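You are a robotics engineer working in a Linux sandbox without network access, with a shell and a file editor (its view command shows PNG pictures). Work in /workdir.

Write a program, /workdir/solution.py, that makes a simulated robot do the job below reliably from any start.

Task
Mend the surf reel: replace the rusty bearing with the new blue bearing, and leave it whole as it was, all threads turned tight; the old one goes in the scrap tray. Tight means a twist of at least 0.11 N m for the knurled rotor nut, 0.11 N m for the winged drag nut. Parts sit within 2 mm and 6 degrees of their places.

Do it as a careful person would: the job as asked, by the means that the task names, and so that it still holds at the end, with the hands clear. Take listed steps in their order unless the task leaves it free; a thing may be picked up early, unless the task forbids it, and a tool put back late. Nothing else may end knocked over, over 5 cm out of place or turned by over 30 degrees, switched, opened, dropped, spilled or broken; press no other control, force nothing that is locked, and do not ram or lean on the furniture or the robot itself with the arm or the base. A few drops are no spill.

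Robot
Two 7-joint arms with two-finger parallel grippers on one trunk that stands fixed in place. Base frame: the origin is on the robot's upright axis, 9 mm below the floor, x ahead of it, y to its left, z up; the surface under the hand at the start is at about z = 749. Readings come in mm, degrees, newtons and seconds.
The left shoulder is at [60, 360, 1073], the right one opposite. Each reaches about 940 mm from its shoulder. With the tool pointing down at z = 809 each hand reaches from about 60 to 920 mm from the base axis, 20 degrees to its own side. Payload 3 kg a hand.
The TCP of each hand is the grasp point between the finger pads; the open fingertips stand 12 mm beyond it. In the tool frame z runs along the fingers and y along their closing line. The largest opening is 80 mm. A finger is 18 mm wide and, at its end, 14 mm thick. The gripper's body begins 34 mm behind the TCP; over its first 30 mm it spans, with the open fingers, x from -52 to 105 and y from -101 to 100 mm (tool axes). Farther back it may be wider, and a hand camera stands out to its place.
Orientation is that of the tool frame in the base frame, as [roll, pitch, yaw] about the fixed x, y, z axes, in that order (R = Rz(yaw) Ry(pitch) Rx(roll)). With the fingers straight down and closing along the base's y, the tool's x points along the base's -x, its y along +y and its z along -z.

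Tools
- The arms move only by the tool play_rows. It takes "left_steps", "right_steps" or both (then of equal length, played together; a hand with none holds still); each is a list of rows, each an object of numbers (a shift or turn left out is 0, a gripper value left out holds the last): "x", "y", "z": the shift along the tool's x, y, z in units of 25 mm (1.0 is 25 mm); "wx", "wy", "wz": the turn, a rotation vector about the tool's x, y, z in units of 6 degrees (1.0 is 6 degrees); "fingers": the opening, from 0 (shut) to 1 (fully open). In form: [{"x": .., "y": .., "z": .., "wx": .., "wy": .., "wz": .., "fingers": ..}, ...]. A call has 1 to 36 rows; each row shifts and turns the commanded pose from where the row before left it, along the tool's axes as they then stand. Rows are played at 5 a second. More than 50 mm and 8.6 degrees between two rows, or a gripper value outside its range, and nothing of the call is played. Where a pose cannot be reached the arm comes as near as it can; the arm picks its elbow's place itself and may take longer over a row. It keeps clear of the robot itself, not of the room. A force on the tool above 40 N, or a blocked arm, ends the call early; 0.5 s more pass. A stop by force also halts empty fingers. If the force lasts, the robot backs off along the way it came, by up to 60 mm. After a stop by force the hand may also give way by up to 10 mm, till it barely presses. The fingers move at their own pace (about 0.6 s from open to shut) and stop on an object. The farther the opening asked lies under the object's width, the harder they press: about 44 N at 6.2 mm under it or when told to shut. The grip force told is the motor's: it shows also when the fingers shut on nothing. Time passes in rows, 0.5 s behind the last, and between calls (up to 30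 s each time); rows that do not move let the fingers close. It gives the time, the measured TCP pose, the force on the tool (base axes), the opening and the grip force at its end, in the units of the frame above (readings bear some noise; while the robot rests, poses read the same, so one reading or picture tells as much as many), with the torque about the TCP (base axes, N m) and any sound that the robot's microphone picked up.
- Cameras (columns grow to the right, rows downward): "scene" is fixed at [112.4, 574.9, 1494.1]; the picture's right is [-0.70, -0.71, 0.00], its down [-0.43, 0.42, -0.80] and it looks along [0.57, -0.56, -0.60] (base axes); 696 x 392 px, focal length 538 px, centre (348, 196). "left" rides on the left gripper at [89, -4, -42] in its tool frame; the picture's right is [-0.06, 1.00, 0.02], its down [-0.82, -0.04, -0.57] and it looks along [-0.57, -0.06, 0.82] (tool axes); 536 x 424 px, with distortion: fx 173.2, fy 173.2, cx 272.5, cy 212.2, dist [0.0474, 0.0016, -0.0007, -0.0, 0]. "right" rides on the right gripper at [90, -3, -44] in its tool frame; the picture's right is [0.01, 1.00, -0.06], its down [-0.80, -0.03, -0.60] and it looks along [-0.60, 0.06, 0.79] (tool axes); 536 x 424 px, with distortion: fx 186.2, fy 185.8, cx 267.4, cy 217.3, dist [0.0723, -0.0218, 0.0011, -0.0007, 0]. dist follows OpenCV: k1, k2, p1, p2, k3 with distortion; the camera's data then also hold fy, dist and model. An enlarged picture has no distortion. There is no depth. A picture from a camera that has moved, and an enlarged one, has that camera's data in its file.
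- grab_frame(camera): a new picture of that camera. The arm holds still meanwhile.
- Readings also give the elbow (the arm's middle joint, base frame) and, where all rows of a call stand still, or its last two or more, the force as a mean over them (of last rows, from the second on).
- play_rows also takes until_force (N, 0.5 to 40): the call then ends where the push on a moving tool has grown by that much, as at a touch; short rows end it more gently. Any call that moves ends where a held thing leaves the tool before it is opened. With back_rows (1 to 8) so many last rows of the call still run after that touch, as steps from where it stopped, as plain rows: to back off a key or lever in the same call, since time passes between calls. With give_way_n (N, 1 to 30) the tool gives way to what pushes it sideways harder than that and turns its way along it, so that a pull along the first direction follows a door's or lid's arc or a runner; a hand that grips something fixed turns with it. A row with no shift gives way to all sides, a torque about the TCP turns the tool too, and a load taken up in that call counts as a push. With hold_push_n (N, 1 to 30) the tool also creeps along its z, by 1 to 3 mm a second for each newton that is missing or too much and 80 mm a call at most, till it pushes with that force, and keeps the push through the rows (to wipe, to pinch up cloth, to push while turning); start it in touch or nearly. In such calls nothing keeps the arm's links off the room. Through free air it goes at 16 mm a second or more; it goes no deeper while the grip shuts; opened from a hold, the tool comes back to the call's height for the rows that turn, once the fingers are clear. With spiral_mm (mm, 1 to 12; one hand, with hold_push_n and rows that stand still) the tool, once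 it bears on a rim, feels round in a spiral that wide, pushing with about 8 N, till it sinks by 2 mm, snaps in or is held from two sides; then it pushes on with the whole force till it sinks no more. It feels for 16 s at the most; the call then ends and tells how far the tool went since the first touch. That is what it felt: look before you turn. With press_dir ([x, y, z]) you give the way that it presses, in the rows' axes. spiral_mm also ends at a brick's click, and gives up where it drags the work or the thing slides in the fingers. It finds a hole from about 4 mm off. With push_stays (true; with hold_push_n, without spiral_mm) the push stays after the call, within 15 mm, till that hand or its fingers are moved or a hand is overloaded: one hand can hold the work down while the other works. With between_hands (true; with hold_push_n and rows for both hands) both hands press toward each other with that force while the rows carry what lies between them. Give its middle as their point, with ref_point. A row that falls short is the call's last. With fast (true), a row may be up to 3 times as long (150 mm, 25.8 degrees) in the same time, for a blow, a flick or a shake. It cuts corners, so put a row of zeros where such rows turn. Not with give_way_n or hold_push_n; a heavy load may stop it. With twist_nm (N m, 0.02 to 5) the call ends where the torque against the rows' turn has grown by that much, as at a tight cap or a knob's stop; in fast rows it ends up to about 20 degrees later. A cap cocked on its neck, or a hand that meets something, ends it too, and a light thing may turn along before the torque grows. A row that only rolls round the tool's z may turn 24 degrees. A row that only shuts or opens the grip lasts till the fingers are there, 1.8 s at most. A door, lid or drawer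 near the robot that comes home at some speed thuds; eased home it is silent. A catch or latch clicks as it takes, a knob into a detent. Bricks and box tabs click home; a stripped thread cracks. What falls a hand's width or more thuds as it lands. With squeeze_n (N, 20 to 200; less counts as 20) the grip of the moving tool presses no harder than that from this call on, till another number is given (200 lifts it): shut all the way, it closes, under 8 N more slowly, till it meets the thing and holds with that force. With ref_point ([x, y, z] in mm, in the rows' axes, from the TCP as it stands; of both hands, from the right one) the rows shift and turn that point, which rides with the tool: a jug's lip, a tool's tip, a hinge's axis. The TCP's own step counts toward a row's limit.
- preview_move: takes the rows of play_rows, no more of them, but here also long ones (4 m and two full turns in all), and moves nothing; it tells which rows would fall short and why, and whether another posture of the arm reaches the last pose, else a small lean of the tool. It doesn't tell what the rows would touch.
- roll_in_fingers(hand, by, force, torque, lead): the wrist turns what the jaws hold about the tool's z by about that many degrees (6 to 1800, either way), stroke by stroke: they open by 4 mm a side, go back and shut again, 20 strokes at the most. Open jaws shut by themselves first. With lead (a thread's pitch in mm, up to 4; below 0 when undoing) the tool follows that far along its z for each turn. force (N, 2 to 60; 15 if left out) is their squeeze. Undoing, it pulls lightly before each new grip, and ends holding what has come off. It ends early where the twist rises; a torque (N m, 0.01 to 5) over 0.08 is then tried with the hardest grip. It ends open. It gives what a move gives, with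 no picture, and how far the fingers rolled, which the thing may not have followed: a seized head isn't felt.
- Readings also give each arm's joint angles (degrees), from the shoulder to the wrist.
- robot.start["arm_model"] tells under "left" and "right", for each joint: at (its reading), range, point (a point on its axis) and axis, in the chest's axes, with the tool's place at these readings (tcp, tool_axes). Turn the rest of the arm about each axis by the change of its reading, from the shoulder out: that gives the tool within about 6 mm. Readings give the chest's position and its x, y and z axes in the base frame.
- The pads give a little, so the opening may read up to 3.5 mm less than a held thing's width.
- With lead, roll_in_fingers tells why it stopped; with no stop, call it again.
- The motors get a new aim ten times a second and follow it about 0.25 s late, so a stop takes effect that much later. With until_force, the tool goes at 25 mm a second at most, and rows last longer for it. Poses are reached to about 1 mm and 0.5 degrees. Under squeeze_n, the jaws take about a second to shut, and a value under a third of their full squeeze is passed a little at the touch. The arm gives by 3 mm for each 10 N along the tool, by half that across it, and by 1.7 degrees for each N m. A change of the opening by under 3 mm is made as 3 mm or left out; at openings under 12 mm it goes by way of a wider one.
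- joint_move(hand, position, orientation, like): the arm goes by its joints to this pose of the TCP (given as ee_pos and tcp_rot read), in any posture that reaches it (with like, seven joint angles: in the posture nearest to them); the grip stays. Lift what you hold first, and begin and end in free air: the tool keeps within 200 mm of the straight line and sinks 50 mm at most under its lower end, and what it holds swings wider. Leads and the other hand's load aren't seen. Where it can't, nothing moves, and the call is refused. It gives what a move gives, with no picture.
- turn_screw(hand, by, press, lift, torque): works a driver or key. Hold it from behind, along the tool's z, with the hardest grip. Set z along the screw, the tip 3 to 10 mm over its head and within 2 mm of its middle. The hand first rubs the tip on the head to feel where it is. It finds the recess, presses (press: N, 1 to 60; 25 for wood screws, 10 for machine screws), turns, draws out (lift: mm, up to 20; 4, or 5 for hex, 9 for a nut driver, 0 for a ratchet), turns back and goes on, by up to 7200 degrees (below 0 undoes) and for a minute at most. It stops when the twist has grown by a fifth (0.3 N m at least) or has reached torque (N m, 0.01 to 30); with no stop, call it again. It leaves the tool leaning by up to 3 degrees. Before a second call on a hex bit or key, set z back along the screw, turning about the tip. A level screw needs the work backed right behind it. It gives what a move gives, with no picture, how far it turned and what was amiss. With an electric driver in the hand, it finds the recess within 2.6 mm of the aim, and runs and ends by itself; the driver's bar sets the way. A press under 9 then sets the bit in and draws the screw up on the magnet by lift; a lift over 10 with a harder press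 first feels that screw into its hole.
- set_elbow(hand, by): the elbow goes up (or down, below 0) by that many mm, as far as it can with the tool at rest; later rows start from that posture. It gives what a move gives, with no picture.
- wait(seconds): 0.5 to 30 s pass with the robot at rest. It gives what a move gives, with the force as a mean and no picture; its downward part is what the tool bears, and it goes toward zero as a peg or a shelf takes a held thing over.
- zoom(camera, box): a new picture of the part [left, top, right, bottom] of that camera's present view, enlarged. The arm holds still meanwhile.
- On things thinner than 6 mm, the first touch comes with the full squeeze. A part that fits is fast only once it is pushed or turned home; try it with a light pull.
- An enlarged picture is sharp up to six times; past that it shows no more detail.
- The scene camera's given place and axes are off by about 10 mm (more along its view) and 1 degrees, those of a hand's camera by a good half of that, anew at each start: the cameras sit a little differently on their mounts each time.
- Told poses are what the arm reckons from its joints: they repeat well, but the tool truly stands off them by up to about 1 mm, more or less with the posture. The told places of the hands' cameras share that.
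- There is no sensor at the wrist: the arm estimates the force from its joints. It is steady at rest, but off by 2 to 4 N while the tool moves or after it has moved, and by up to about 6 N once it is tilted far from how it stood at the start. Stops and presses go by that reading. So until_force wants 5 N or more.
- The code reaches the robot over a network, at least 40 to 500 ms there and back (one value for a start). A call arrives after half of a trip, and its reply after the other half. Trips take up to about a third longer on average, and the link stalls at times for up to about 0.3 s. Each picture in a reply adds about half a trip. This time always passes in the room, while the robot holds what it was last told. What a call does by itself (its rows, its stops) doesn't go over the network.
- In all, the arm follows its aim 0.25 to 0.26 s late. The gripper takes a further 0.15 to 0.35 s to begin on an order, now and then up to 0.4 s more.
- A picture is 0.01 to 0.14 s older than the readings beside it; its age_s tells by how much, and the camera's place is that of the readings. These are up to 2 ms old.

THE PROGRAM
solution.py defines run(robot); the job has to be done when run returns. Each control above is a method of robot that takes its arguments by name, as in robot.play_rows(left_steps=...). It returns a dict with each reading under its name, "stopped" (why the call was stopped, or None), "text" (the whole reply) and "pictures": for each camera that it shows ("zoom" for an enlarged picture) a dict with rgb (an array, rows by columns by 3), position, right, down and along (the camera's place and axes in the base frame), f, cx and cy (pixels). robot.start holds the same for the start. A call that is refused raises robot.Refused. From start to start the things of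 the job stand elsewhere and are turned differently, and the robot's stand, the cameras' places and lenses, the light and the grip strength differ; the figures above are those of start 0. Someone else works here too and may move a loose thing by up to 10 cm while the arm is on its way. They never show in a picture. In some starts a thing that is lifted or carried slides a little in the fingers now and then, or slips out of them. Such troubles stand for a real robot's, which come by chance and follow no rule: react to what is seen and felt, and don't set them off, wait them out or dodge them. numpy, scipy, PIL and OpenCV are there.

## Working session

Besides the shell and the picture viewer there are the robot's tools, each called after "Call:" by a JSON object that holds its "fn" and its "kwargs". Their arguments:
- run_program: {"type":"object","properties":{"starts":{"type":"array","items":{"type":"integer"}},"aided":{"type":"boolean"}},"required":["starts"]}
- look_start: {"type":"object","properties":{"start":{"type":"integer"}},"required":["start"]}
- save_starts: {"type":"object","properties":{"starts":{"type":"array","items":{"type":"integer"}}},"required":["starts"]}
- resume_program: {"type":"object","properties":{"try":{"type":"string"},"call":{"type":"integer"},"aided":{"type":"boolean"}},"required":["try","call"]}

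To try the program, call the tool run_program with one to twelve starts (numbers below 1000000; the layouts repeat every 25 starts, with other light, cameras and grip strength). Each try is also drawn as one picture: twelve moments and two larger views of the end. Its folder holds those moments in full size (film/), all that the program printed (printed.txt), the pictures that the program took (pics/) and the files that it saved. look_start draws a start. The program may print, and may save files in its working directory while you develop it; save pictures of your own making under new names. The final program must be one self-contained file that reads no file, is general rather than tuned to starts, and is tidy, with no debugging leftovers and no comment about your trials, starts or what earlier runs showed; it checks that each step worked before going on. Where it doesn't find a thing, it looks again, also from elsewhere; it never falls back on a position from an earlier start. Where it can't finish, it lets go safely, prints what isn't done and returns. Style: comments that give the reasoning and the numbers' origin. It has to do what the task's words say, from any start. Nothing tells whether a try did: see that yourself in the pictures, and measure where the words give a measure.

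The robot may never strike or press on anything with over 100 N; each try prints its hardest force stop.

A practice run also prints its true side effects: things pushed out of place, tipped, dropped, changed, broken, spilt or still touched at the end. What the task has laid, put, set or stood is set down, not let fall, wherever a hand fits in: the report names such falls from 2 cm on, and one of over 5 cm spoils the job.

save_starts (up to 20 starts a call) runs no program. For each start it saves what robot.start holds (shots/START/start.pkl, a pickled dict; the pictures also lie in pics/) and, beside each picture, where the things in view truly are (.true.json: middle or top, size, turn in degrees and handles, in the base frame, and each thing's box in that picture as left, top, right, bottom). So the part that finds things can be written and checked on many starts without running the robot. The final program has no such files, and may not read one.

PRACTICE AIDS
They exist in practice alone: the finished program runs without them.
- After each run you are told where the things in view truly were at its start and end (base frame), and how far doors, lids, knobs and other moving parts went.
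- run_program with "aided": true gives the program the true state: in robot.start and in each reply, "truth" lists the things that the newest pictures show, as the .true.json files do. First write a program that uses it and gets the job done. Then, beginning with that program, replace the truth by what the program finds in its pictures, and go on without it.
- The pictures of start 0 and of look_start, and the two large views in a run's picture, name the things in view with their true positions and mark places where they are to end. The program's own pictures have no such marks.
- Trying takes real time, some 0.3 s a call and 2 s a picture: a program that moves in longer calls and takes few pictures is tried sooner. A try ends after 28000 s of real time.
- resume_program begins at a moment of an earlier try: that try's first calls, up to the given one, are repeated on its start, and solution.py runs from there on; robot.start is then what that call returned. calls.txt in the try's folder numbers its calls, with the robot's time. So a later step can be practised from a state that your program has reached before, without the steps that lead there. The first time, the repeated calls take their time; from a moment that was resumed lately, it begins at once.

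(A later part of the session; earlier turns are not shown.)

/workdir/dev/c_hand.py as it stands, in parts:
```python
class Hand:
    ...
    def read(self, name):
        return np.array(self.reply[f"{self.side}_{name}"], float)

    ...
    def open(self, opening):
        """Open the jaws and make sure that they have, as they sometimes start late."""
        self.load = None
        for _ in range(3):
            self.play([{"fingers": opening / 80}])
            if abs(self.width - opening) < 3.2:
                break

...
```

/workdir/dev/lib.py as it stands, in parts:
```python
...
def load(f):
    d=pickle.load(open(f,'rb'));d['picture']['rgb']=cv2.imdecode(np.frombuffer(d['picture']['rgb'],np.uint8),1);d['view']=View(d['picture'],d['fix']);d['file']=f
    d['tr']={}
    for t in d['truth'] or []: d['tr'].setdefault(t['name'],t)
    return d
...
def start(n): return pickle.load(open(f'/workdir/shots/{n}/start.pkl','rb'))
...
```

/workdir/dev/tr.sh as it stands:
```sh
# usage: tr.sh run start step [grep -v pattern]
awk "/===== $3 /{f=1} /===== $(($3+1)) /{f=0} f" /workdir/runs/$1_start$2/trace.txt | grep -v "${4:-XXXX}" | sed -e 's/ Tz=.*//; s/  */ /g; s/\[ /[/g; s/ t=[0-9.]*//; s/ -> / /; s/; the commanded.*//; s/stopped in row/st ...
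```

Call:
{"fn": "run_program", "kwargs": {"starts": [76,77,79,82], "aided": true}}

```text
start 76: the program ran to its end; ended at 3063 s after 1097 calls; force stops 0; side effects: none; picture: runs/062_start76/film.png
truly, at the start (base frame, mm): blue bearing middle [498.0, 0.0, 746.0], turned 30.0 degrees; surf reel rotor middle [630.0, 60.0, 852.0], turned -93.0 degrees; surf reel spool middle [621.0, 60.0, 873.0], turned -93.0 degrees; winged drag nut middle [621.0, 60.0, 907.0], turned 178.0 degrees; scrap tray top [599.0, -73.0, 744.0], turned -78.0 degrees; gear cover middle [644.0, -410.0, 759.0], turned -160.0 degrees; red pawl middle [629.0, 322.0, 744.0], turned 52.0 degrees; pawl spring middle [669.0, 310.0, 744.0], turned 170.0 degrees; fly reel spool middle [777.0, 327.0, 760.0], turned -70.0 degrees; red pawl middle [651.0, 398.0, 744.0], turned -54.0 degrees; pawl spring middle [708.0, 416.0, 744.0], turned 145.0 degrees; scrap tray middle [599.0, -73.0, 751.0], turned -78.0 degrees; gear bridge middle [485.0, -416.0, 777.0], turned -69.0 degrees; surf reel leaflet middle [874.0, -41.0, 873.0], turned -85.0 degrees
truly, at the end (base frame, mm): 
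axis [621.4  60.4 741.1] slack 0.58 178.0 -3.0 left
!! 195.8 02 nut heard: thud
drag nut ([-118, 44, 9], 0) -> ([-130, 111, 9], 0) 237 s
spool ([-134, 48, 28], 93) -> ([-200, 171, 24], 0) 156 s
!! 685.0 05 shim heard: thud
shim ([-110, 60, 2], 180) -> ([-119, 40, 2], 180) 46 s
!! 761.1 06 gear heard: thud
clicker gear ([-132, 14, 2], 0) -> ([-180, 20, 2], 0) 48 s
!! 1084.5 07 nut heard: thud
!! 1170.4 07 nut left hand out of reach, approached as far as the arm can: row 13 (row 
!! 1174.6 07 nut left hand out of reach, approached as far as the arm can: row 6 (row 6
!! 1176.8 07 nut left hand out of reach, approached as far as the arm can: row 3 (row 3
rotor nut ([-166, -33, 10], 90) -> ([-240, 31, 6], 0) 236 s
!! 1363.2 08 rotor heard: thud
rotor ([65, 318, 30], 90) FAILED Stuck("the rotor wasn't found") ([73, 305, 25], 117)
!! 2800.7 09 retainer heard: thud
retainer ([-159, -29, 4], 0) -> ([-210, -39, 4], 0) 45 s
!! 2924.4 10 bearing heard: thud
rusty bearing ([-215, 113, 5], 180) -> None 82 s
!! 3049.0 10 bearing heard: thud
blue bearing lost None

start 77: the program ran to its end; ended at 1428 s after 718 calls; force stops 2, the hardest at 40 N; side effects: none; picture: runs/062_start77/film.png
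truly, at the start (base frame, mm): blue bearing middle [625.0, -136.0, 742.0], turned 97.0 degrees; surf reel rotor middle [755.0, -117.0, 849.0], turned -91.0 degrees; surf reel spool middle [746.0, -117.0, 869.0], turned -91.0 degrees; winged drag nut middle [746.0, -117.0, 904.0], turned 61.0 degrees; scrap tray top [743.0, -273.0, 741.0], turned -87.0 degrees; red pawl middle [723.0, 106.0, 741.0], turned 62.0 degrees; bronze click wheel middle [674.0, 273.0, 740.0], turned -59.0 degrees; pawl spring middle [762.0, 146.0, 741.0], turned 160.0 degrees; red pawl middle [734.0, 272.0, 741.0], turned 16.0 degrees; pawl spring middle [789.0, 229.0, 741.0], turned -114.0 degrees; fly reel spool middle [868.0, 170.0, 757.0], turned -89.0 degrees; scrap tray middle [743.0, -273.0, 748.0], turned -87.0 degrees; wooden grip middle [753.0, 416.0, 749.0], turned -56.0 degrees
truly, at the end (base frame, mm): 
axis [ 747.2 -116.5  738.4] slack 0.00 61.0 -1.0 right
!! 267.3 02 nut stopped in row 18 (right hand): the force on the tool passed its limit
drag nut ([-14, -79, 8], 0) FAILED Stuck("the drag nut can't be picked up") ([-14, -79, 8], 0)
spool ([-79, -127, 23], 0) -> ([-141, -148, 23], 0) 74 s
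shim ([38, 263, 1], 180) -> None 210 s
!! 928.8 06 gear heard: thud
clicker gear lost None
!! 1153.2 07 nut stopped in row 16 (right hand): the force on the tool passed its limit
!! 1220.7 07 nut heard: thud
rotor nut lost None
!! 1263.2 08 rotor heard: thud
rotor lost None
!! 1294.1 09 retainer heard: thud
retainer lost None
rusty bearing lost None
!! 1414.8 10 bearing heard: thud
blue bearing lost None

start 79: the program ran to its end; ended at 2054 s after 987 calls; force stops 0; side effects: surf nut on the floor; surf rusty was dropped, not set down; picture: runs/062_start79/film.png
truly, at the start (base frame, mm): blue bearing middle [756.0, 271.0, 737.0], turned 171.0 degrees; surf reel rotor middle [778.0, 163.0, 844.0], turned -83.0 degrees; surf reel spool middle [770.0, 162.0, 864.0], turned -83.0 degrees; winged drag nut middle [770.0, 162.0, 898.0], turned -83.0 degrees; scrap tray top [699.0, -6.0, 736.0], turned -68.0 degrees; scrap tray middle [699.0, -6.0, 743.0], turned -68.0 degrees
truly, at the end (base frame, mm): blue bearing middle [620.0, 301.0, 737.0], turned -151.0 degrees; bearing retainer middle [659.0, 248.0, 737.0], turned -76.0 degrees; surf reel rotor middle [609.0, 86.0, 760.0], turned -30.0 degrees; clicker gear middle [749.0, 287.0, 735.0], turned 179.0 degrees; red spool shim middle [550.0, 231.0, 734.0], turned -118.0 degrees; surf reel spool middle [632.0, 152.0, 756.0], turned 103.0 degrees; winged drag nut middle [776.0, 237.0, 741.0], turned -144.0 degrees; rusty bearing middle [547.0, 183.0, 737.0], turned -70.0 degrees; scrap tray top [699.0, -6.0, 736.0], turned -68.0 degrees
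axis [769.8 161.2 732.1] slack 0.00 96.0 7.0 left
drag nut ([-2, 84, 9], 133) FAILED Stuck("the drag nut can't be picked up") ([-2, 84, 9], 133)
!! 859.6 03 spool left hand out of reach, approached as far as the arm can: row 8 (row 8
!! 860.6 03 spool left hand out of reach, approached as far as the arm can: row 1 (row 1
!! 861.5 03 spool left hand out of reach, approached as far as the arm can: row 1 (row 1
spool ([-275, 23, 24], 180) -> ([-139, -9, 24], 0) 448 s
shim ([-113, 68, 2], 180) -> ([-220, 70, 2], 180) 53 s
!! 1250.1 06 gear heard: thud
clicker gear lost None
!! 1550.2 07 nut heard: thud, thud
rotor nut lost None
rotor lost None
!! 1629.7 09 retainer heard: thud
retainer lost None
!! 1676.4 10 bearing left hand out of reach, approached as far as the arm can: row 9 (row 9
!! 1681.2 10 bearing left hand out of reach, approached as far as the arm can: row 9 (row 9
!! 1684.9 10 bearing left hand out of reach, approached as far as the arm can: row 1 (row 1
!! 1687.0 10 bearing left hand out of reach, approached as far as the arm can: row 1 (row 1
!! 1695.3 10 bearing left hand out of reach, approached as far as the arm can: row 9 (row 9
!! 1700.2 10 bearing left hand out of reach, approached as far as the arm can: row 9 (row 9
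!! 1705.4 10 bearing left hand out of reach, approached as far as the arm can: row 9 (row 9
!! 1715.2 10 bearing heard: thud
rusty bearing lost None
!! 1836.6 10 bearing left hand out of reach, approached as far as the arm can: row 8 (row 8
!! 1837.6 10 bearing left hand out of reach, approached as far as the arm can: row 1 (row 1
!! 1838.5 10 bearing left hand out of reach, approached as far as the arm can: row 1 (row 1
blue bearing ([-21, 90, 5], 180) -> ([-150, 140, 5], 180) 115 s

start 82: the program ran to its end; ended at 4568 s after 1898 calls; force stops 0; side effects: none; picture: runs/062_start82/film.png
truly, at the start (base frame, mm): blue bearing middle [614.0, -114.0, 745.0], turned 43.0 degrees; surf reel rotor middle [793.0, -79.0, 851.0], turned -85.0 degrees; surf reel spool middle [785.0, -80.0, 872.0], turned -85.0 degrees; winged drag nut middle [785.0, -80.0, 908.0], turned -112.0 degrees; scrap tray top [705.0, 85.0, 743.0], turned -166.0 degrees; scrap tray middle [705.0, 85.0, 750.0], turned -166.0 degrees; red pawl middle [721.0, 208.0, 743.0], turned 2.0 degrees; bronze click wheel middle [672.0, 314.0, 743.0], turned -89.0 degrees; red pawl middle [766.0, 208.0, 743.0], turned 77.0 degrees; wooden grip middle [683.0, 370.0, 752.0], turned -84.0 degrees
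truly, at the end (base frame, mm): blue bearing middle [807.0, -10.0, 750.0], turned 16.0 degrees; bearing retainer middle [544.0, -99.0, 744.0], turned -79.0 degrees; surf reel rotor middle [583.0, -290.0, 767.0], turned -90.0 degrees; clicker gear middle [575.0, -160.0, 742.0], turned -114.0 degrees; red spool shim middle [655.0, -60.0, 742.0], turned -144.0 degrees; surf reel spool middle [655.0, -240.0, 764.0], turned -115.0 degrees; knurled rotor nut middle [595.0, -50.0, 746.0], turned -133.0 degrees; winged drag nut middle [817.0, -126.0, 755.0], turned -2.0 degrees; rusty bearing middle [605.0, 20.0, 745.0], turned 21.0 degrees; scrap tray top [705.0, 85.0, 743.0], turned -166.0 degrees
: row 1 (row 1
!! 3596.4 10 bearing left hand out of reach, approached as far as the arm can: row 1 (row 1
!! 3597.4 10 bearing left hand out of reach, approached as far as the arm can: row 1 (row 1
!! 3598.4 10 bearing left hand out of reach, approached as far as the arm can: row 1 (row 1
!! 3599.4 10 bearing left hand out of reach, approached as far as the arm can: row 1 (row 1
!! 3600.4 10 bearing left hand out of reach, approached as far as the arm can: row 1 (row 1
!! 3601.4 10 bearing left hand out of reach, approached as far as the arm can: row 1 (row 1
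!! 3602.4 10 bearing left hand out of reach, approached as far as the arm can: row 1 (row 1
!! 3603.4 10 bearing left hand out of reach, approached as far as the arm can: row 1 (row 1
!! 3624.6 10 bearing left hand out of reach, approached as far as the arm can: row 7 (row 7
!! 3625.6 10 bearing left hand out of reach, approached as far as the arm can: row 1 (row 1
!! 3626.6 10 bearing left hand out of reach, approached as far as the arm can: row 1 (row 1
!! 3639.0 10 bearing left hand out of reach, approached as far as the arm can: row 9 (row 9
!! 3640.0 10 bearing left hand out of reach, approached as far as the arm can: row 1 (row 1
!! 3640.9 10 bearing left hand out of reach, approached as far as the arm can: row 1 (row 1
!! 3642.0 10 bearing left hand out of reach, approached as far as the arm can: row 1 (row 1
!! 3643.0 10 bearing left hand out of reach, approached as far as the arm can: row 1 (row 1
!! 3644.0 10 bearing left hand out of reach, approached as far as the arm can: row 1 (row 1
!! 3682.2 10 bearing left hand out of reach, approached as far as the arm can: row 10 (row 
!! 3683.2 10 bearing left hand out of reach, approached as far as the arm can: row 1 (row 1
!! 3684.3 10 bearing left hand out of reach, approached as far as the arm can: row 1 (row 1
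!! 3724.9 10 bearing left hand out of reach, approached as far as the arm can: row 20 (row 
!! 3725.9 10 bearing left hand out of reach, approached as far as the arm can: row 1 (row 1
!! 3726.9 10 bearing left hand out of reach, approached as far as the arm can: row 1 (row 1
!! 3766.6 10 bearing left hand out of reach, approached as far as the arm can: row 19 (row 
!! 3767.6 10 bearing left hand out of reach, approached as far as the arm can: row 1 (row 1
!! 3768.6 10 bearing left hand out of reach, approached as far as the arm can: row 1 (row 1
blue bearing ([22, 70, 11], 90) FAILED Stuck("the drag nut wasn't found") ([22, 70, 11], 90)
```

```bash
cd /workdir; grep -v "^!!" runs/062_start82/printed.txt; grep "^!!" runs/062_start82/printed.txt | awk '{print $3,$4,$5,$6,$7,$8}' | uniq -c;  sh dev/tr.sh 062 77 2 "^ move\|^ feel\|^ settle\|^ roll\|TRUTH\|grip 6.2 25" | sed -n '1,200p' | grep -v "^ *\(move\|feel\|settle\|roll\|spot\|sight\)" | head -30; python3 - <<'EOF'
exec(open('/workdir/dev/lib.py').read())
for s in (76,77,79):
  f=sorted(glob.glob(f'/workdir/runs/062_start{s}/v*.pkl'));print(s,''.join(str(min(9,len(pickle.load(open(x,'rb'))['truth'] or []))) for x in f))
EOF
```

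```text
axis [784.5 -80.2 739.5] slack 1.68 68.0 5.0 right
drag nut ([32, -46, 16], 0) FAILED Stuck("the drag nut can't be picked up") ([32, -46, 16], 0)
spool ([-128, -137, 25], 0) -> ([-130, -160, 25], 0) 84 s
shim ([-85, -21, 3], 0) -> ([-130, 20, 3], 0) 105 s
clicker gear ([-185, -71, 3], 0) -> ([-210, -80, 3], 0) 54 s
rotor nut ([-173, 26, 7], 0) -> ([-190, 30, 7], 0) 55 s
rotor ([-195, -203, 28], 0) -> ([-202, -210, 28], 0) 199 s
retainer ([-187, 4, 11], 25) -> ([-241, -19, 5], 0) 632 s
rusty bearing ([-241, -127, 6], 0) -> ([-180, 100, 6], 0) 136 s
blue bearing ([22, 70, 11], 90) FAILED Stuck("the drag nut wasn't found") ([22, 70, 11], 90)
      1 05 shim heard: thud  
      1 06 gear heard: thud  
      1 08 rotor heard: thud  
      1 09 retainer heard: thud  
      3 09 retainer right hand out of
      1 10 bearing heard: thud  
     34 10 bearing left hand out of
===== 2 take off the drag nut
 travel 0.0 True #38 r at=[-139.8 2.5 349.9] y=0 l=0 w=80.0 F=[0.9 -0.3 1.2]
 travel 61.0 0.0 30 True #43 r at=[-0. -0. 166.3] y=61 l=0 w=29.6 F=[0.6 -0.2 0.8]
 pick drag nut 61.0 True #45 r at=[-0.1 0.1 156.7] y=61 l=0 w=6.1 F=[-0.2 0.1 0.7]
 grip 6.2 True #114 r at=[-0.8 -0.1 163.4] y=180 l=0 w=5.9 F=[-5. -0.9 3.4]
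 travel 0.0 True #119 r at=[-139.7 -79.8 349.8] y=0 l=0 w=13.9 F=[0.2 0.5 1.1]
DROP drag nut ([-14, -79, 8], 0)
 travel 0 True #122 r at=[-89.9 2.4 260. ] y=0 l=0 w=13.9 F=[-0.6 -0.2 1. ]
 travel 0 True #125 r at=[-13.1 -78.9 191.1] y=0 l=0 w=13.9 F=[0.5 1. 1.7]
 | stop 20 (right hand): force changed by as much as was asked
 | stop 6 (right hand): force changed by as much as was asked
 travel -11.0 0.0 30 False #135 r at=[-13.3 -78.1 104.6] y=-11 l=0 w=29.8 F=[-2.3 0.2 2.8]
 pick drag nut -11.0 False #135 r at=[-13.3 -78.1 104.6] y=-11 l=0 w=29.8 F=[-2.3 0.2 2.8]
 travel 0 True #136 r at=[-13.2 -79. 189.4] y=0 l=0 w=29.8 F=[0.3 0.7 0.7]
 | stop 18 (right hand): force passed its limit at 40 N (the readings are from after the stop)
 | stop 7 (right hand): force changed by as much as was asked
 | stop 6 (right hand): force changed by as much as was asked
 travel 171.0 0.0 30 False #148 r at=[-13.1 -79.2 105.1] y=171 l=0 w=29.8 F=[-0.4 -0.3 3. ]
 pick drag nut 171.0 False #148 r at=[-13.1 -79.2 105.1] y=171 l=0 w=29.8 F=[-0.4 -0.3 3. ]
 travel 180 True #149 r at=[-122.3 -19.2 189.3] y=180 l=0 w=29.8 F=[0.7 0.1 1.3]
 travel 0.0 True #155 r at=[-4.7 -156.2 220.1] y=0 l=0 w=29.8 F=[-0.2 -0.3 0.1]
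 travel 0.0 True #158 r at=[-138.5 5.7 348.5] y=0 l=0 w=29.8 F=[0.5 0. 0.9]
 travel 0 True #161 r at=[-13.4 -78.8 189.8] y=0 l=0 w=29.8 F=[-0.2 -0.1 1.2]
 | stop 20 (right hand): force changed by as much as was asked
 | stop 7 (right hand): force changed by as much as was asked
 travel -10.0 0.0 30 False #171 r at=[-13.6 -78.9 105.4] y=-10 l=0 w=29.8 F=[-1.1 -0.6 3.6]
 pick drag nut -10.0 False #171 r at=[-13.6 -78.9 105.4] y=-10 l=0 w=29.8 F=[-1.1 -0.6 3.6]
 travel 0 True #172 r at=[-13.9 -79.1 189.7] y=0 l=0 w=29.8 F=[-0.3 -0.3 -0.1]
 | stop 20 (right hand): force changed by as much as was asked
 | stop 7 (right hand): force changed by as much as was asked
76 9999999999999999999999999999999999999999999999999999999999999999999999999999999999999999999999999999999999999999999999999999999999999999999999999999999999999999999999999999999900
77 99999879979979999999979999997999999997999999779999999999999999999999999000000000
79 99999669998996999699699969969969969969969969969969969966999999989989989999989989989989999999899990000000000000000000000099999999
```

View /workdir/runs/062_start77/film.png

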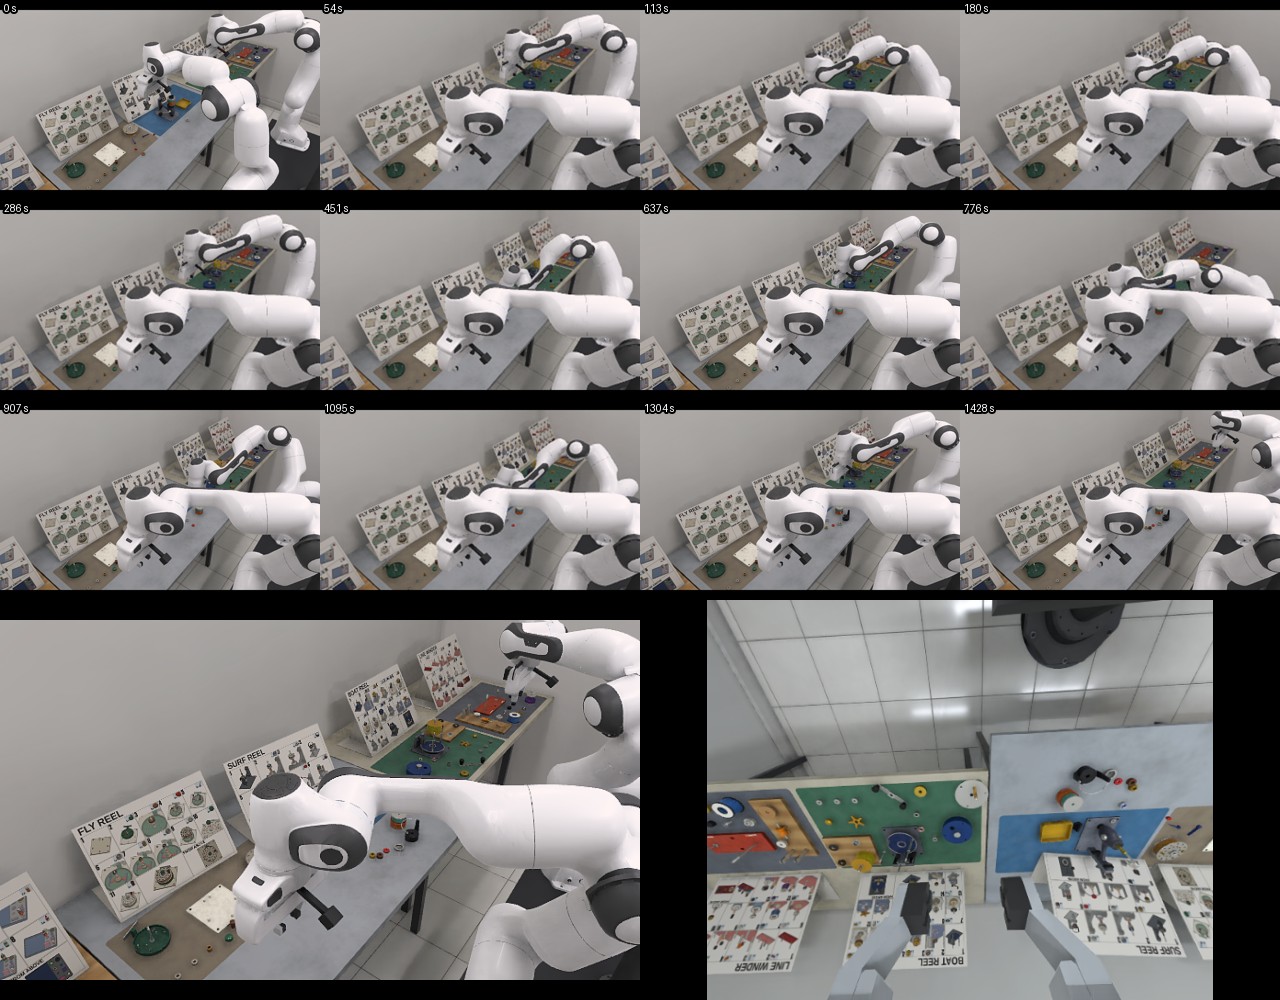

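```bash
cd /workdir && python3 - <<'EOF'
import glob,re
N={'drag':'winged drag nut','spool':'surf reel spool','shim':'red spool shim','gear':'clicker gear','rotor nut':'knurled rotor nut','rotor':'surf reel rotor','retainer':'bearing retainer','rusty':'rusty bearing','blue':'blue bearing'}
n=0
for f in sorted(glob.glob('/workdir/runs/0*/trace.txt')):
    L=open(f).read().split('\n');step='';n+=1
    for i,l in enumerate(L):
        if l.startswith('====='): step=l
        if 'left the tool' in l:
            name=next((v for k,v in N.items() if k in step),None)
            at=next((re.search(r'at=(\[.*?\])',x)[1] for x in L[i:] if 'at=' in x),None)
            tr=next((x.split('->')[1] for x in L[i:] if 'TRUTH' in x and name and name in x),None)
            print(f[14:-10],step[6:9],name,'|',re.sub(' +',' ',str(tr)))
print(n)
EOF
sh dev/tr.sh 062 82 9 "^ *\(move\|feel\|settle\|roll\|spot\|TRUTH\)" | sed -n '/DROP/,$p' | grep -v "travel [-0-9.]* True\|0.4 0.0 " | cut -c1-170 | head -40
```

```text
051_start7 8 t surf reel rotor |  [-252.1 -58.3 27.3] -88.0 0
053_start2 9 t bearing retainer |  [-246.4 352.8 -736.2] -65.0 180
053_start7 2 t winged drag nut |  [-109.9 -61.2 8.6] -11.0 0
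053_start7 7 t knurled rotor nut | None
053_start7 8 t surf reel rotor | None
054_start2 11  rusty bearing |  [ 46.6 -112.1 10.2] 10.0 90
054_start3 18  red spool shim |  [ 0.5 -0.1 129.1] -63.0 0
054_start7 18  red spool shim |  [-110.8 12.7 2.3] -66.0 0
054_start7 19  surf reel spool |  [-204.8 15.7 24.3] 105.0 180
055_start33 8 t surf reel rotor | None
059_start10 6 t clicker gear |  [-111. 160.4 3. ] 3.0 0
059_start10 19  surf reel spool |  [-302. -107.6 24. ] -10.0 180
059_start2 5 t red spool shim | None
059_start7 2 t winged drag nut |  [-198.1 -73.3 8.4] 147.0 0
62
DROP retainer ([-187, 4, 11], 25)
 sight retainer 0.4 0.35024252531774697 #1017 r at=[-168.6 -34.4 191.3] y=180 l=0 w=39.9 F=[-1.4 -1.4 0.4]
 sight retainer 0.4 0.3594510742884689 #1023 r at=[-185.6 3.5 191. ] y=0 l=0 w=39.9 F=[-1.7 -1.2 0.4]
 sight retainer 0.4 0.34078700453963195 #1044 r at=[-0.2 37.5 190.2] y=180 l=0 w=39.9 F=[-2.6 -2.1 0.2]
 sight retainer 0.4 0.1335995818660974 #1091 l at=[-20.1 213.8 188.9] y=90 l=0 w=80.1 F=[1. 1.3 1.6]
 sight retainer 0.4 0.3433032494038507 #1102 r at=[-196.7 9.8 191.4] y=180 l=0 w=39.9 F=[0.5 -2.5 1.7]
 sight retainer 0.4 0.3498278356387735 #1108 r at=[-182.4 -28.7 191.1] y=0 l=0 w=39.9 F=[-1.1 -2.1 0.3]
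 sight retainer 0.4 0.291585494635206 #1117 r at=[3.5 26. 189.9] y=180 l=0 w=39.9 F=[0.5 -1.7 0.1]
 sight retainer 0.4 0.21903701143130533 #1176 l at=[-80.7 231. 189. ] y=-180 l=0 w=80.1 F=[1.1 -0.2 1.9]
 sight retainer 0.4 0.14803749526654747 #1182 l at=[-86.9 295.6 188.7] y=0 l=0 w=80.1 F=[1.3 -0.2 1. ]
 sight retainer 0.4 0.2469174651886443 #1191 l at=[60.5 316.8 188.3] y=-180 l=0 w=80.1 F=[2. 1.2 1. ]
 sight retainer 0.4 0.24373811858296676 #1197 l at=[60.4 315.9 188.1] y=0 l=0 w=80.1 F=[2.9 0.4 1.3]
 sight retainer 0.4 0.1786587942905904 #1203 l at=[25.1 257.4 188.5] y=-180 l=0 w=80.1 F=[1.2 0. 0.4]
 sight retainer 0.4 0.24251072195334739 #1261 l at=[-137.7 404.8 189.4] y=-180 l=0 w=80.1 F=[1.5 1.7 2. ]
 sight retainer 0.4 0.3513181769873512 #1267 l at=[-29.6 449.7 188.6] y=0 l=0 w=80.1 F=[2.2 0.3 2.2]
 sight retainer 0.4 0.34254826101045704 #1278 r at=[-131.9 -458.8 193.6] y=180 l=0 w=39.9 F=[-0.4 -0.7 -0.6]
 | right hand out of reach, approached as far as the arm can: row 14 (row 14: joint 1 at its end (1 is at the shoulder); short by 27.0 mm and 0.0 degr
 | right hand out of reach, approached as far as the arm can: row 1 (row 1: joint 1 at its end (1 is at the shoulder); short by 36.0 mm and 1.0 degree
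 | right hand out of reach, approached as far as the arm can: row 1 (row 1: joint 1 at its end (1 is at the shoulder); short by 36.0 mm and 0.0 degree
 travel 0 False #1287 r at=[-161.2 119.4 244.7] y=0 l=0 w=39.9 F=[-2.1 -0.5 0. ]
 sight retainer 0.3 0.3640755049576757 #1320 r at=[-187.2 3.3 190. ] y=0 l=0 w=39.9 F=[-0.5 -0.4 1.4]
 travel 117.7 -35 43 True #1323 r at=[-187.6 3.4 19.1] y=118 l=-35 w=42.9 F=[-1.8 -0.5 0.7]
 grip 32.3 200 True #1327 r at=[-186.7 2.8 5.1] y=118 l=-35 w=32.4 F=[-0.6 -2.1 -0.7]
 pick retainer 117.7 True #1327 r at=[-186.7 2.8 4.9] y=118 l=-35 w=32.4 F=[-0.6 -2.1 -0.7]
 fetch retainer None #1327 r at=[-186.7 2.8 4.9] y=118 l=-35 w=32.4 F=[-0.6 -2.1 -0.7]
 travel 133.2 -35 True #1329 r at=[-239.7 -20.4 11.8] y=133 l=-35 w=32.4 F=[-0.7 -2. 1.3]
 lower retainer 133.2 -35 True #1331 r at=[-239.7 -20.2 -1.3] y=133 l=-35 w=43.2 F=[-0.1 -2.1 2. ]
 set_down retainer None #1331 r at=[-239.7 -20.2 -1.3] y=133 l=-35 w=43.2 F=[-0.1 -2.1 2. ]
```

```bash
cd /workdir && grep -A1 "left hand out of reach" runs/062_start82/trace.txt | sed -e 's/.*as the arm can: //; s/(1 is at the shoulder)//; s/F=.*Tz=[-0-9.]*//; s/err=.*//; s/  */ /g' | grep -v "^--" | cut -c1-150 | awk 'NR<=22'; grep -A1 "out of reach" runs/062_start7[69]/trace.txt runs/062_start82/trace.txt -h | grep -v "^--" | sed -e 's/.*as the arm can: //; s/(1 is at the shoulder)//; s/F=.*Tz=[-0-9.]*//; s/err=.*//; s/  */ /g' | cut -c1-150 | head -32
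```

```text
row 9 (row 9: joint 1, 7 at its end ; short by 2.0 mm and 8.0 degrees)
 roll 180 -> False #1535 t=3584.6 l at=[-24.2 216.6 189.1] y=82 l=-0 w=80.1 g=0 j=[-129. 75. 70. 119.] 
row 6 (row 6: joint 1 at its end ; short by 13.0 mm and 6.0 degrees)
row 1 (row 1: joint 1 at its end ; short by 14.0 mm and 6.0 degrees)
row 1 (row 1: joint 1 at its end ; short by 14.0 mm and 6.0 degrees)
 travel 0 -> False #1540 t=3591.4 l at=[-36.3 145.6 223.6] y=42 l=-1 w=80.1 g=0 j=[-89. 65. 95. 91.] 
row 1 (row 1: joint 1 at its end ; short by 28.0 mm and 6.0 degrees)
row 1 (row 1: joint 1 at its end ; short by 28.0 mm and 6.0 degrees)
row 1 (row 1: joint 1 at its end ; short by 27.0 mm and 6.0 degrees)
 travel 0 -> False #1543 t=3594.4 l at=[-38.8 140.6 225.8] y=40 l=-0 w=80.1 g=0 j=[-89. 65. 95. 90.] 
row 1 (row 1: joint 1 at its end ; short by 6.0 mm and 5.0 degrees)
row 1 (row 1: joint 1 at its end ; short by 6.0 mm and 5.0 degrees)
row 1 (row 1: joint 1 at its end ; short by 8.0 mm and 6.0 degrees)
 travel 0 -> False #1546 t=3597.4 l at=[-34. 147.2 230.6] y=35 l=-0 w=80.1 g=0 j=[-89. 64. 95. 84.] 
row 1 (row 1: joint 1 at its end ; short by 29.0 mm and 2.0 degrees)
row 1 (row 1: joint 1 at its end ; short by 30.0 mm and 3.0 degrees)
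row 1 (row 1: joint 1 at its end ; short by 30.0 mm and 3.0 degrees)
 travel 0 -> False #1549 t=3600.4 l at=[-50.2 128.4 233.2] y=33 l=-0 w=80.1 g=0 j=[-89. 67. 95. 85.] 
row 1 (row 1: joint 1 at its end ; short by 37.0 mm and 4.0 degrees)
row 1 (row 1: joint 1 at its end ; short by 37.0 mm and 4.0 degrees)
row 1 (row 1: joint 1 at its end ; short by 36.0 mm and 4.0 degrees)
 travel 0 -> False #1552 t=3603.4 l at=[-55.2 122.5 233.7] y=33 l=0 w=80.1 g=0 j=[-89. 68. 95. 85.] 
row 13 (row 13: joint 3, 7 at its end ; short by 7.0 mm and 1.0 degrees)
 move 40.0 24 -> False #575 t=1170.4 l at=[-221.8 58.7 133. ] y=40 l=24 w=31.2 g=0 j=[162. 152. 34. 119.] 
row 6 (row 6: joint 3, 7 at its end ; short by 4.0 mm and 1.0 degrees)
 move 40.0 24 -> False #577 t=1174.6 l at=[-220.3 60.1 128.5] y=40 l=24 w=31.2 g=0 j=[161. 152. 33. 119.] 
row 3 (row 3: joint 3, 7 at its end ; short by 4.0 mm and 1.0 degrees)
 move 40.0 24 -> False #579 t=1176.8 l at=[-221. 59.5 128.7] y=40 l=24 w=31.2 g=0 j=[160. 152. 33. 119.] 
row 8 (row 8: joint 1 at its end ; short by 20.0 mm and 3.0 degrees)
row 1 (row 1: joint 1 at its end ; short by 21.0 mm and 3.0 degrees)
row 1 (row 1: joint 1 at its end ; short by 22.0 mm and 3.0 degrees)
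 travel 0.0 -> False #421 t=861.5 l at=[ -68.2 -147.6 219.1] y=3 l=-0 w=60.1 g=0 j=[-89. 73. 93. 61.] 
row 9 (row 9: joint 1 at its end ; short by 1.0 mm and 4.0 degrees)
 move -100.6 -> False #801 t=1676.4 l at=[-0.2 -0.7 93.8] y=-110 l=-40 w=20.6 g=39 j=[-89. 73. 112. -60.] 
row 9 (row 9: joint 1 at its end ; short by 0.0 mm and 4.0 degrees)
 move -100.6 -> False #803 t=1681.2 l at=[-0.2 -0.6 96.8] y=-109 l=-40 w=20.6 g=40 j=[-89. 73. 112. -59.] 
row 1 (row 1: joint 1 at its end ; short by 2.0 mm and 4.0 degrees)
 move -100.6 -40 -> False #805 t=1684.9 l at=[-0.2 -0.6 96.8] y=-109 l=-40 w=27.4 g=0 j=[-89. 72. 112. -59.] 
row 1 (row 1: joint 1 at its end ; short by 3.0 mm and 0.0 degrees)
 move -> False #807 t=1687.0 l at=[-0.3 1.8 91.4] y=-109 l=-40 w=27.4 g=0 j=[-90. 72. 112. -59.] 
row 9 (row 9: joint 1 at its end ; short by 0.0 mm and 4.0 degrees)
 move -100.6 -> False #812 t=1695.3 l at=[ 0.1 -0. 94.4] y=-109 l=-39 w=20.8 g=40 j=[-89. 72. 112. -59.] 
row 9 (row 9: joint 1 at its end ; short by 1.0 mm and 4.0 degrees)
 move -100.6 -> False #814 t=1700.2 l at=[ -0. 0.2 102.9] y=-108 l=-39 w=20.8 g=40 j=[-90. 72. 112. -58.] 
row 9 (row 9: joint 1 at its end ; short by 1.0 mm and 3.0 degrees)
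 move -100.6 -> False #816 t=1705.4 l at=[ -0. 0.2 113.6] y=-108 l=-39 w=20.8 g=40 j=[-90. 72. 112. -58.] 
row 8 (row 8: joint 1 at its end ; short by 17.0 mm and 0.0 degrees)
row 1 (row 1: joint 1 at its end ; short by 15.0 mm and 1.0 degrees)
row 1 (row 1: joint 1 at its end ; short by 15.0 mm and 1.0 degrees)
 travel 0.0 -> False #893 t=1838.5 l at=[ -77.3 -155.2 223.3] y=0 l=0 w=31.9 g=0 j=[-92. 75. 92. 60.] 
row 14 (row 14: joint 1 at its end ; short by 27.0 mm and 0.0 degrees)
row 1 (row 1: joint 1 at its end ; short by 36.0 mm and 1.0 degrees)
row 1 (row 1: joint 1 at its end ; short by 36.0 mm and 0.0 degrees)
 travel 0 -> False #1287 t=3044.4 r at=[-161.2 119.4 244.7] y=0 l=0 w=39.9 g=0 j=[-91. 84. 91. 68.] 
```

```bash
cd /workdir && python3 - <<'EOF'
import glob,re,pickle,numpy as np
s=pickle.load(open('/workdir/shots/1/start.pkl','rb'))
for side in ('left','right'):
    m=s['arm_model'][side];print(side,m.keys() if isinstance(m,dict) else type(m));print([j['range'] for j in m['joints']])
for f in sorted(glob.glob('/workdir/runs/06[02]_*/trace.txt')+glob.glob('/workdir/runs/059_*/trace.txt')):
    k=0;J={}
    for l in open(f):
        m=re.match(r'===== (\d+)',l)
        if m:k=int(m[1])
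        m=re.search(r' ([lr]) at=.* j=\[(.*?)\]',l)
        if m: J.setdefault(k,[]).append([float(x) for x in m[2].split()]);side=m[1]
    A=np.vstack(list(J.values()))
    print(f[14:-10],side,'j3',[int(np.median(np.array(v)[:,0])) for v in J.values()],'j7',A[:,3].min(),A[:,3].max())
EOF
```

```text
left dict_keys(['at', 'range', 'point', 'axis', 'slides', 'tcp', 'tool_axes'])Traceback (most recent call last):
  File "<stdin>", line 4, in <module>
KeyError: 'joints'
```

```bash
cd /workdir && cat > /tmp/j.py <<'EOF'
import glob,re,pickle,numpy as np
s=pickle.load(open('/workdir/shots/1/start.pkl','rb'))
for side in ('left','right'):
    m=s['arm_model'][side];print(m['range'],m['at'])
for f in sorted(glob.glob('/workdir/runs/06[02]_*/trace.txt')+glob.glob('/workdir/runs/059_*/trace.txt')):
    k=0;J={}
    for l in open(f):
        m=re.match(r'===== (\d+)',l)
        if m:k=int(m[1])
        m=re.search(r' ([lr]) at=.* j=\[(.*?)\]',l)
        if m: J.setdefault(k,[]).append([float(x) for x in m[2].split()]);side=m[1]
    A=np.vstack(list(J.values()))
    print(f[14:-10],side,'j3',*[int(np.median(np.array(v)[:,0])) for v in J.values()],'max',abs(A[:,0]).max(),'j7',A[:,3].min(),A[:,3].max())
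EOF
python3 /tmp/j.py
```

```text
[[-164.0, 164.0], [-99.0, 99.0], [-164.0, 164.0], [6.0, 174.0], [-164.0, 164.0], [-33.0, 179.0], [-209.0, 119.0]] [7.83, -16.73, 6.28, 131.83, 1.97, 64.75, 12.94]
[[-164.0, 164.0], [-99.0, 99.0], [-164.0, 164.0], [6.0, 174.0], [-164.0, 164.0], [-33.0, 179.0], [-209.0, 119.0]] [13.66, -3.84, 5.02, 105.78, 0.33, 78.07, 18.61]
059_start1 l j3 24 47 135 114 112 126 128 132 112 122 120 119 118 133 138 134 110 143 56 48 50 max 147.0 j7 -170.0 64.0
059_start10 l j3 25 55 139 117 116 134 51 21 31 18 10 8 0 48 45 63 54 50 29 95 64 max 148.0 j7 -187.0 119.0
059_start11 l j3 20 17 46 21 22 34 37 47 41 41 34 24 24 134 124 122 103 107 108 102 105 max 143.0 j7 -208.0 90.0
059_start2 r j3 26 26 27 32 32 45 48 57 46 48 44 31 39 43 44 64 60 38 56 44 68 max 89.0 j7 -149.0 94.0
059_start4 l j3 20 20 47 21 22 34 35 49 41 41 36 19 25 38 35 43 42 44 43 33 34 max 79.0 j7 -177.0 82.0
059_start7 r j3 19 15 13 20 20 33 32 25 13 15 6 5 2 14 23 41 44 43 43 31 56 max 75.0 j7 -155.0 110.0
060_start50 l j3 29 86 73 46 51 59 133 64 122 46 39 27 33 129 114 68 54 39 127 54 113 129 max 147.0 j7 -174.0 75.0
060_start53 l j3 31 48 137 116 115 130 131 132 116 124 121 122 115 142 141 131 105 112 114 105 103 100 max 145.0 j7 -188.0 55.0
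060_start55 l j3 27 57 135 114 112 129 130 135 116 124 120 130 119 137 125 132 109 145 43 138 114 128 max 148.0 j7 -170.0 66.0
060_start56 l j3 28 57 64 48 54 62 48 53 56 35 38 30 39 40 129 54 74 60 45 131 112 126 max 147.0 j7 -158.0 109.0
060_start58 l j3 31 97 130 111 110 121 124 132 116 124 120 116 116 130 144 51 54 118 58 42 43 max 147.0 j7 -179.0 85.0
060_start59 r j3 22 21 20 19 20 32 31 42 33 35 27 13 -53 -44 -45 -16 -24 -12 -15 -3 26 26 max 66.0 j7 -161.0 118.0
062_start76 l j3 21 41 123 52 48 48 53 105 60 113 107 107 max 162.0 j7 -201.0 119.0
062_start77 r j3 22 22 26 44 46 51 66 61 39 44 122 129 max 135.0 j7 -175.0 118.0
062_start79 l j3 23 24 48 -104 -109 -109 -102 -103 -121 -118 -114 -109 max 132.0 j7 -160.0 119.0
062_start82 r j3 21 16 21 29 32 32 23 47 41 4 -18 -28 max 146.0 j7 -208.0 119.0
```

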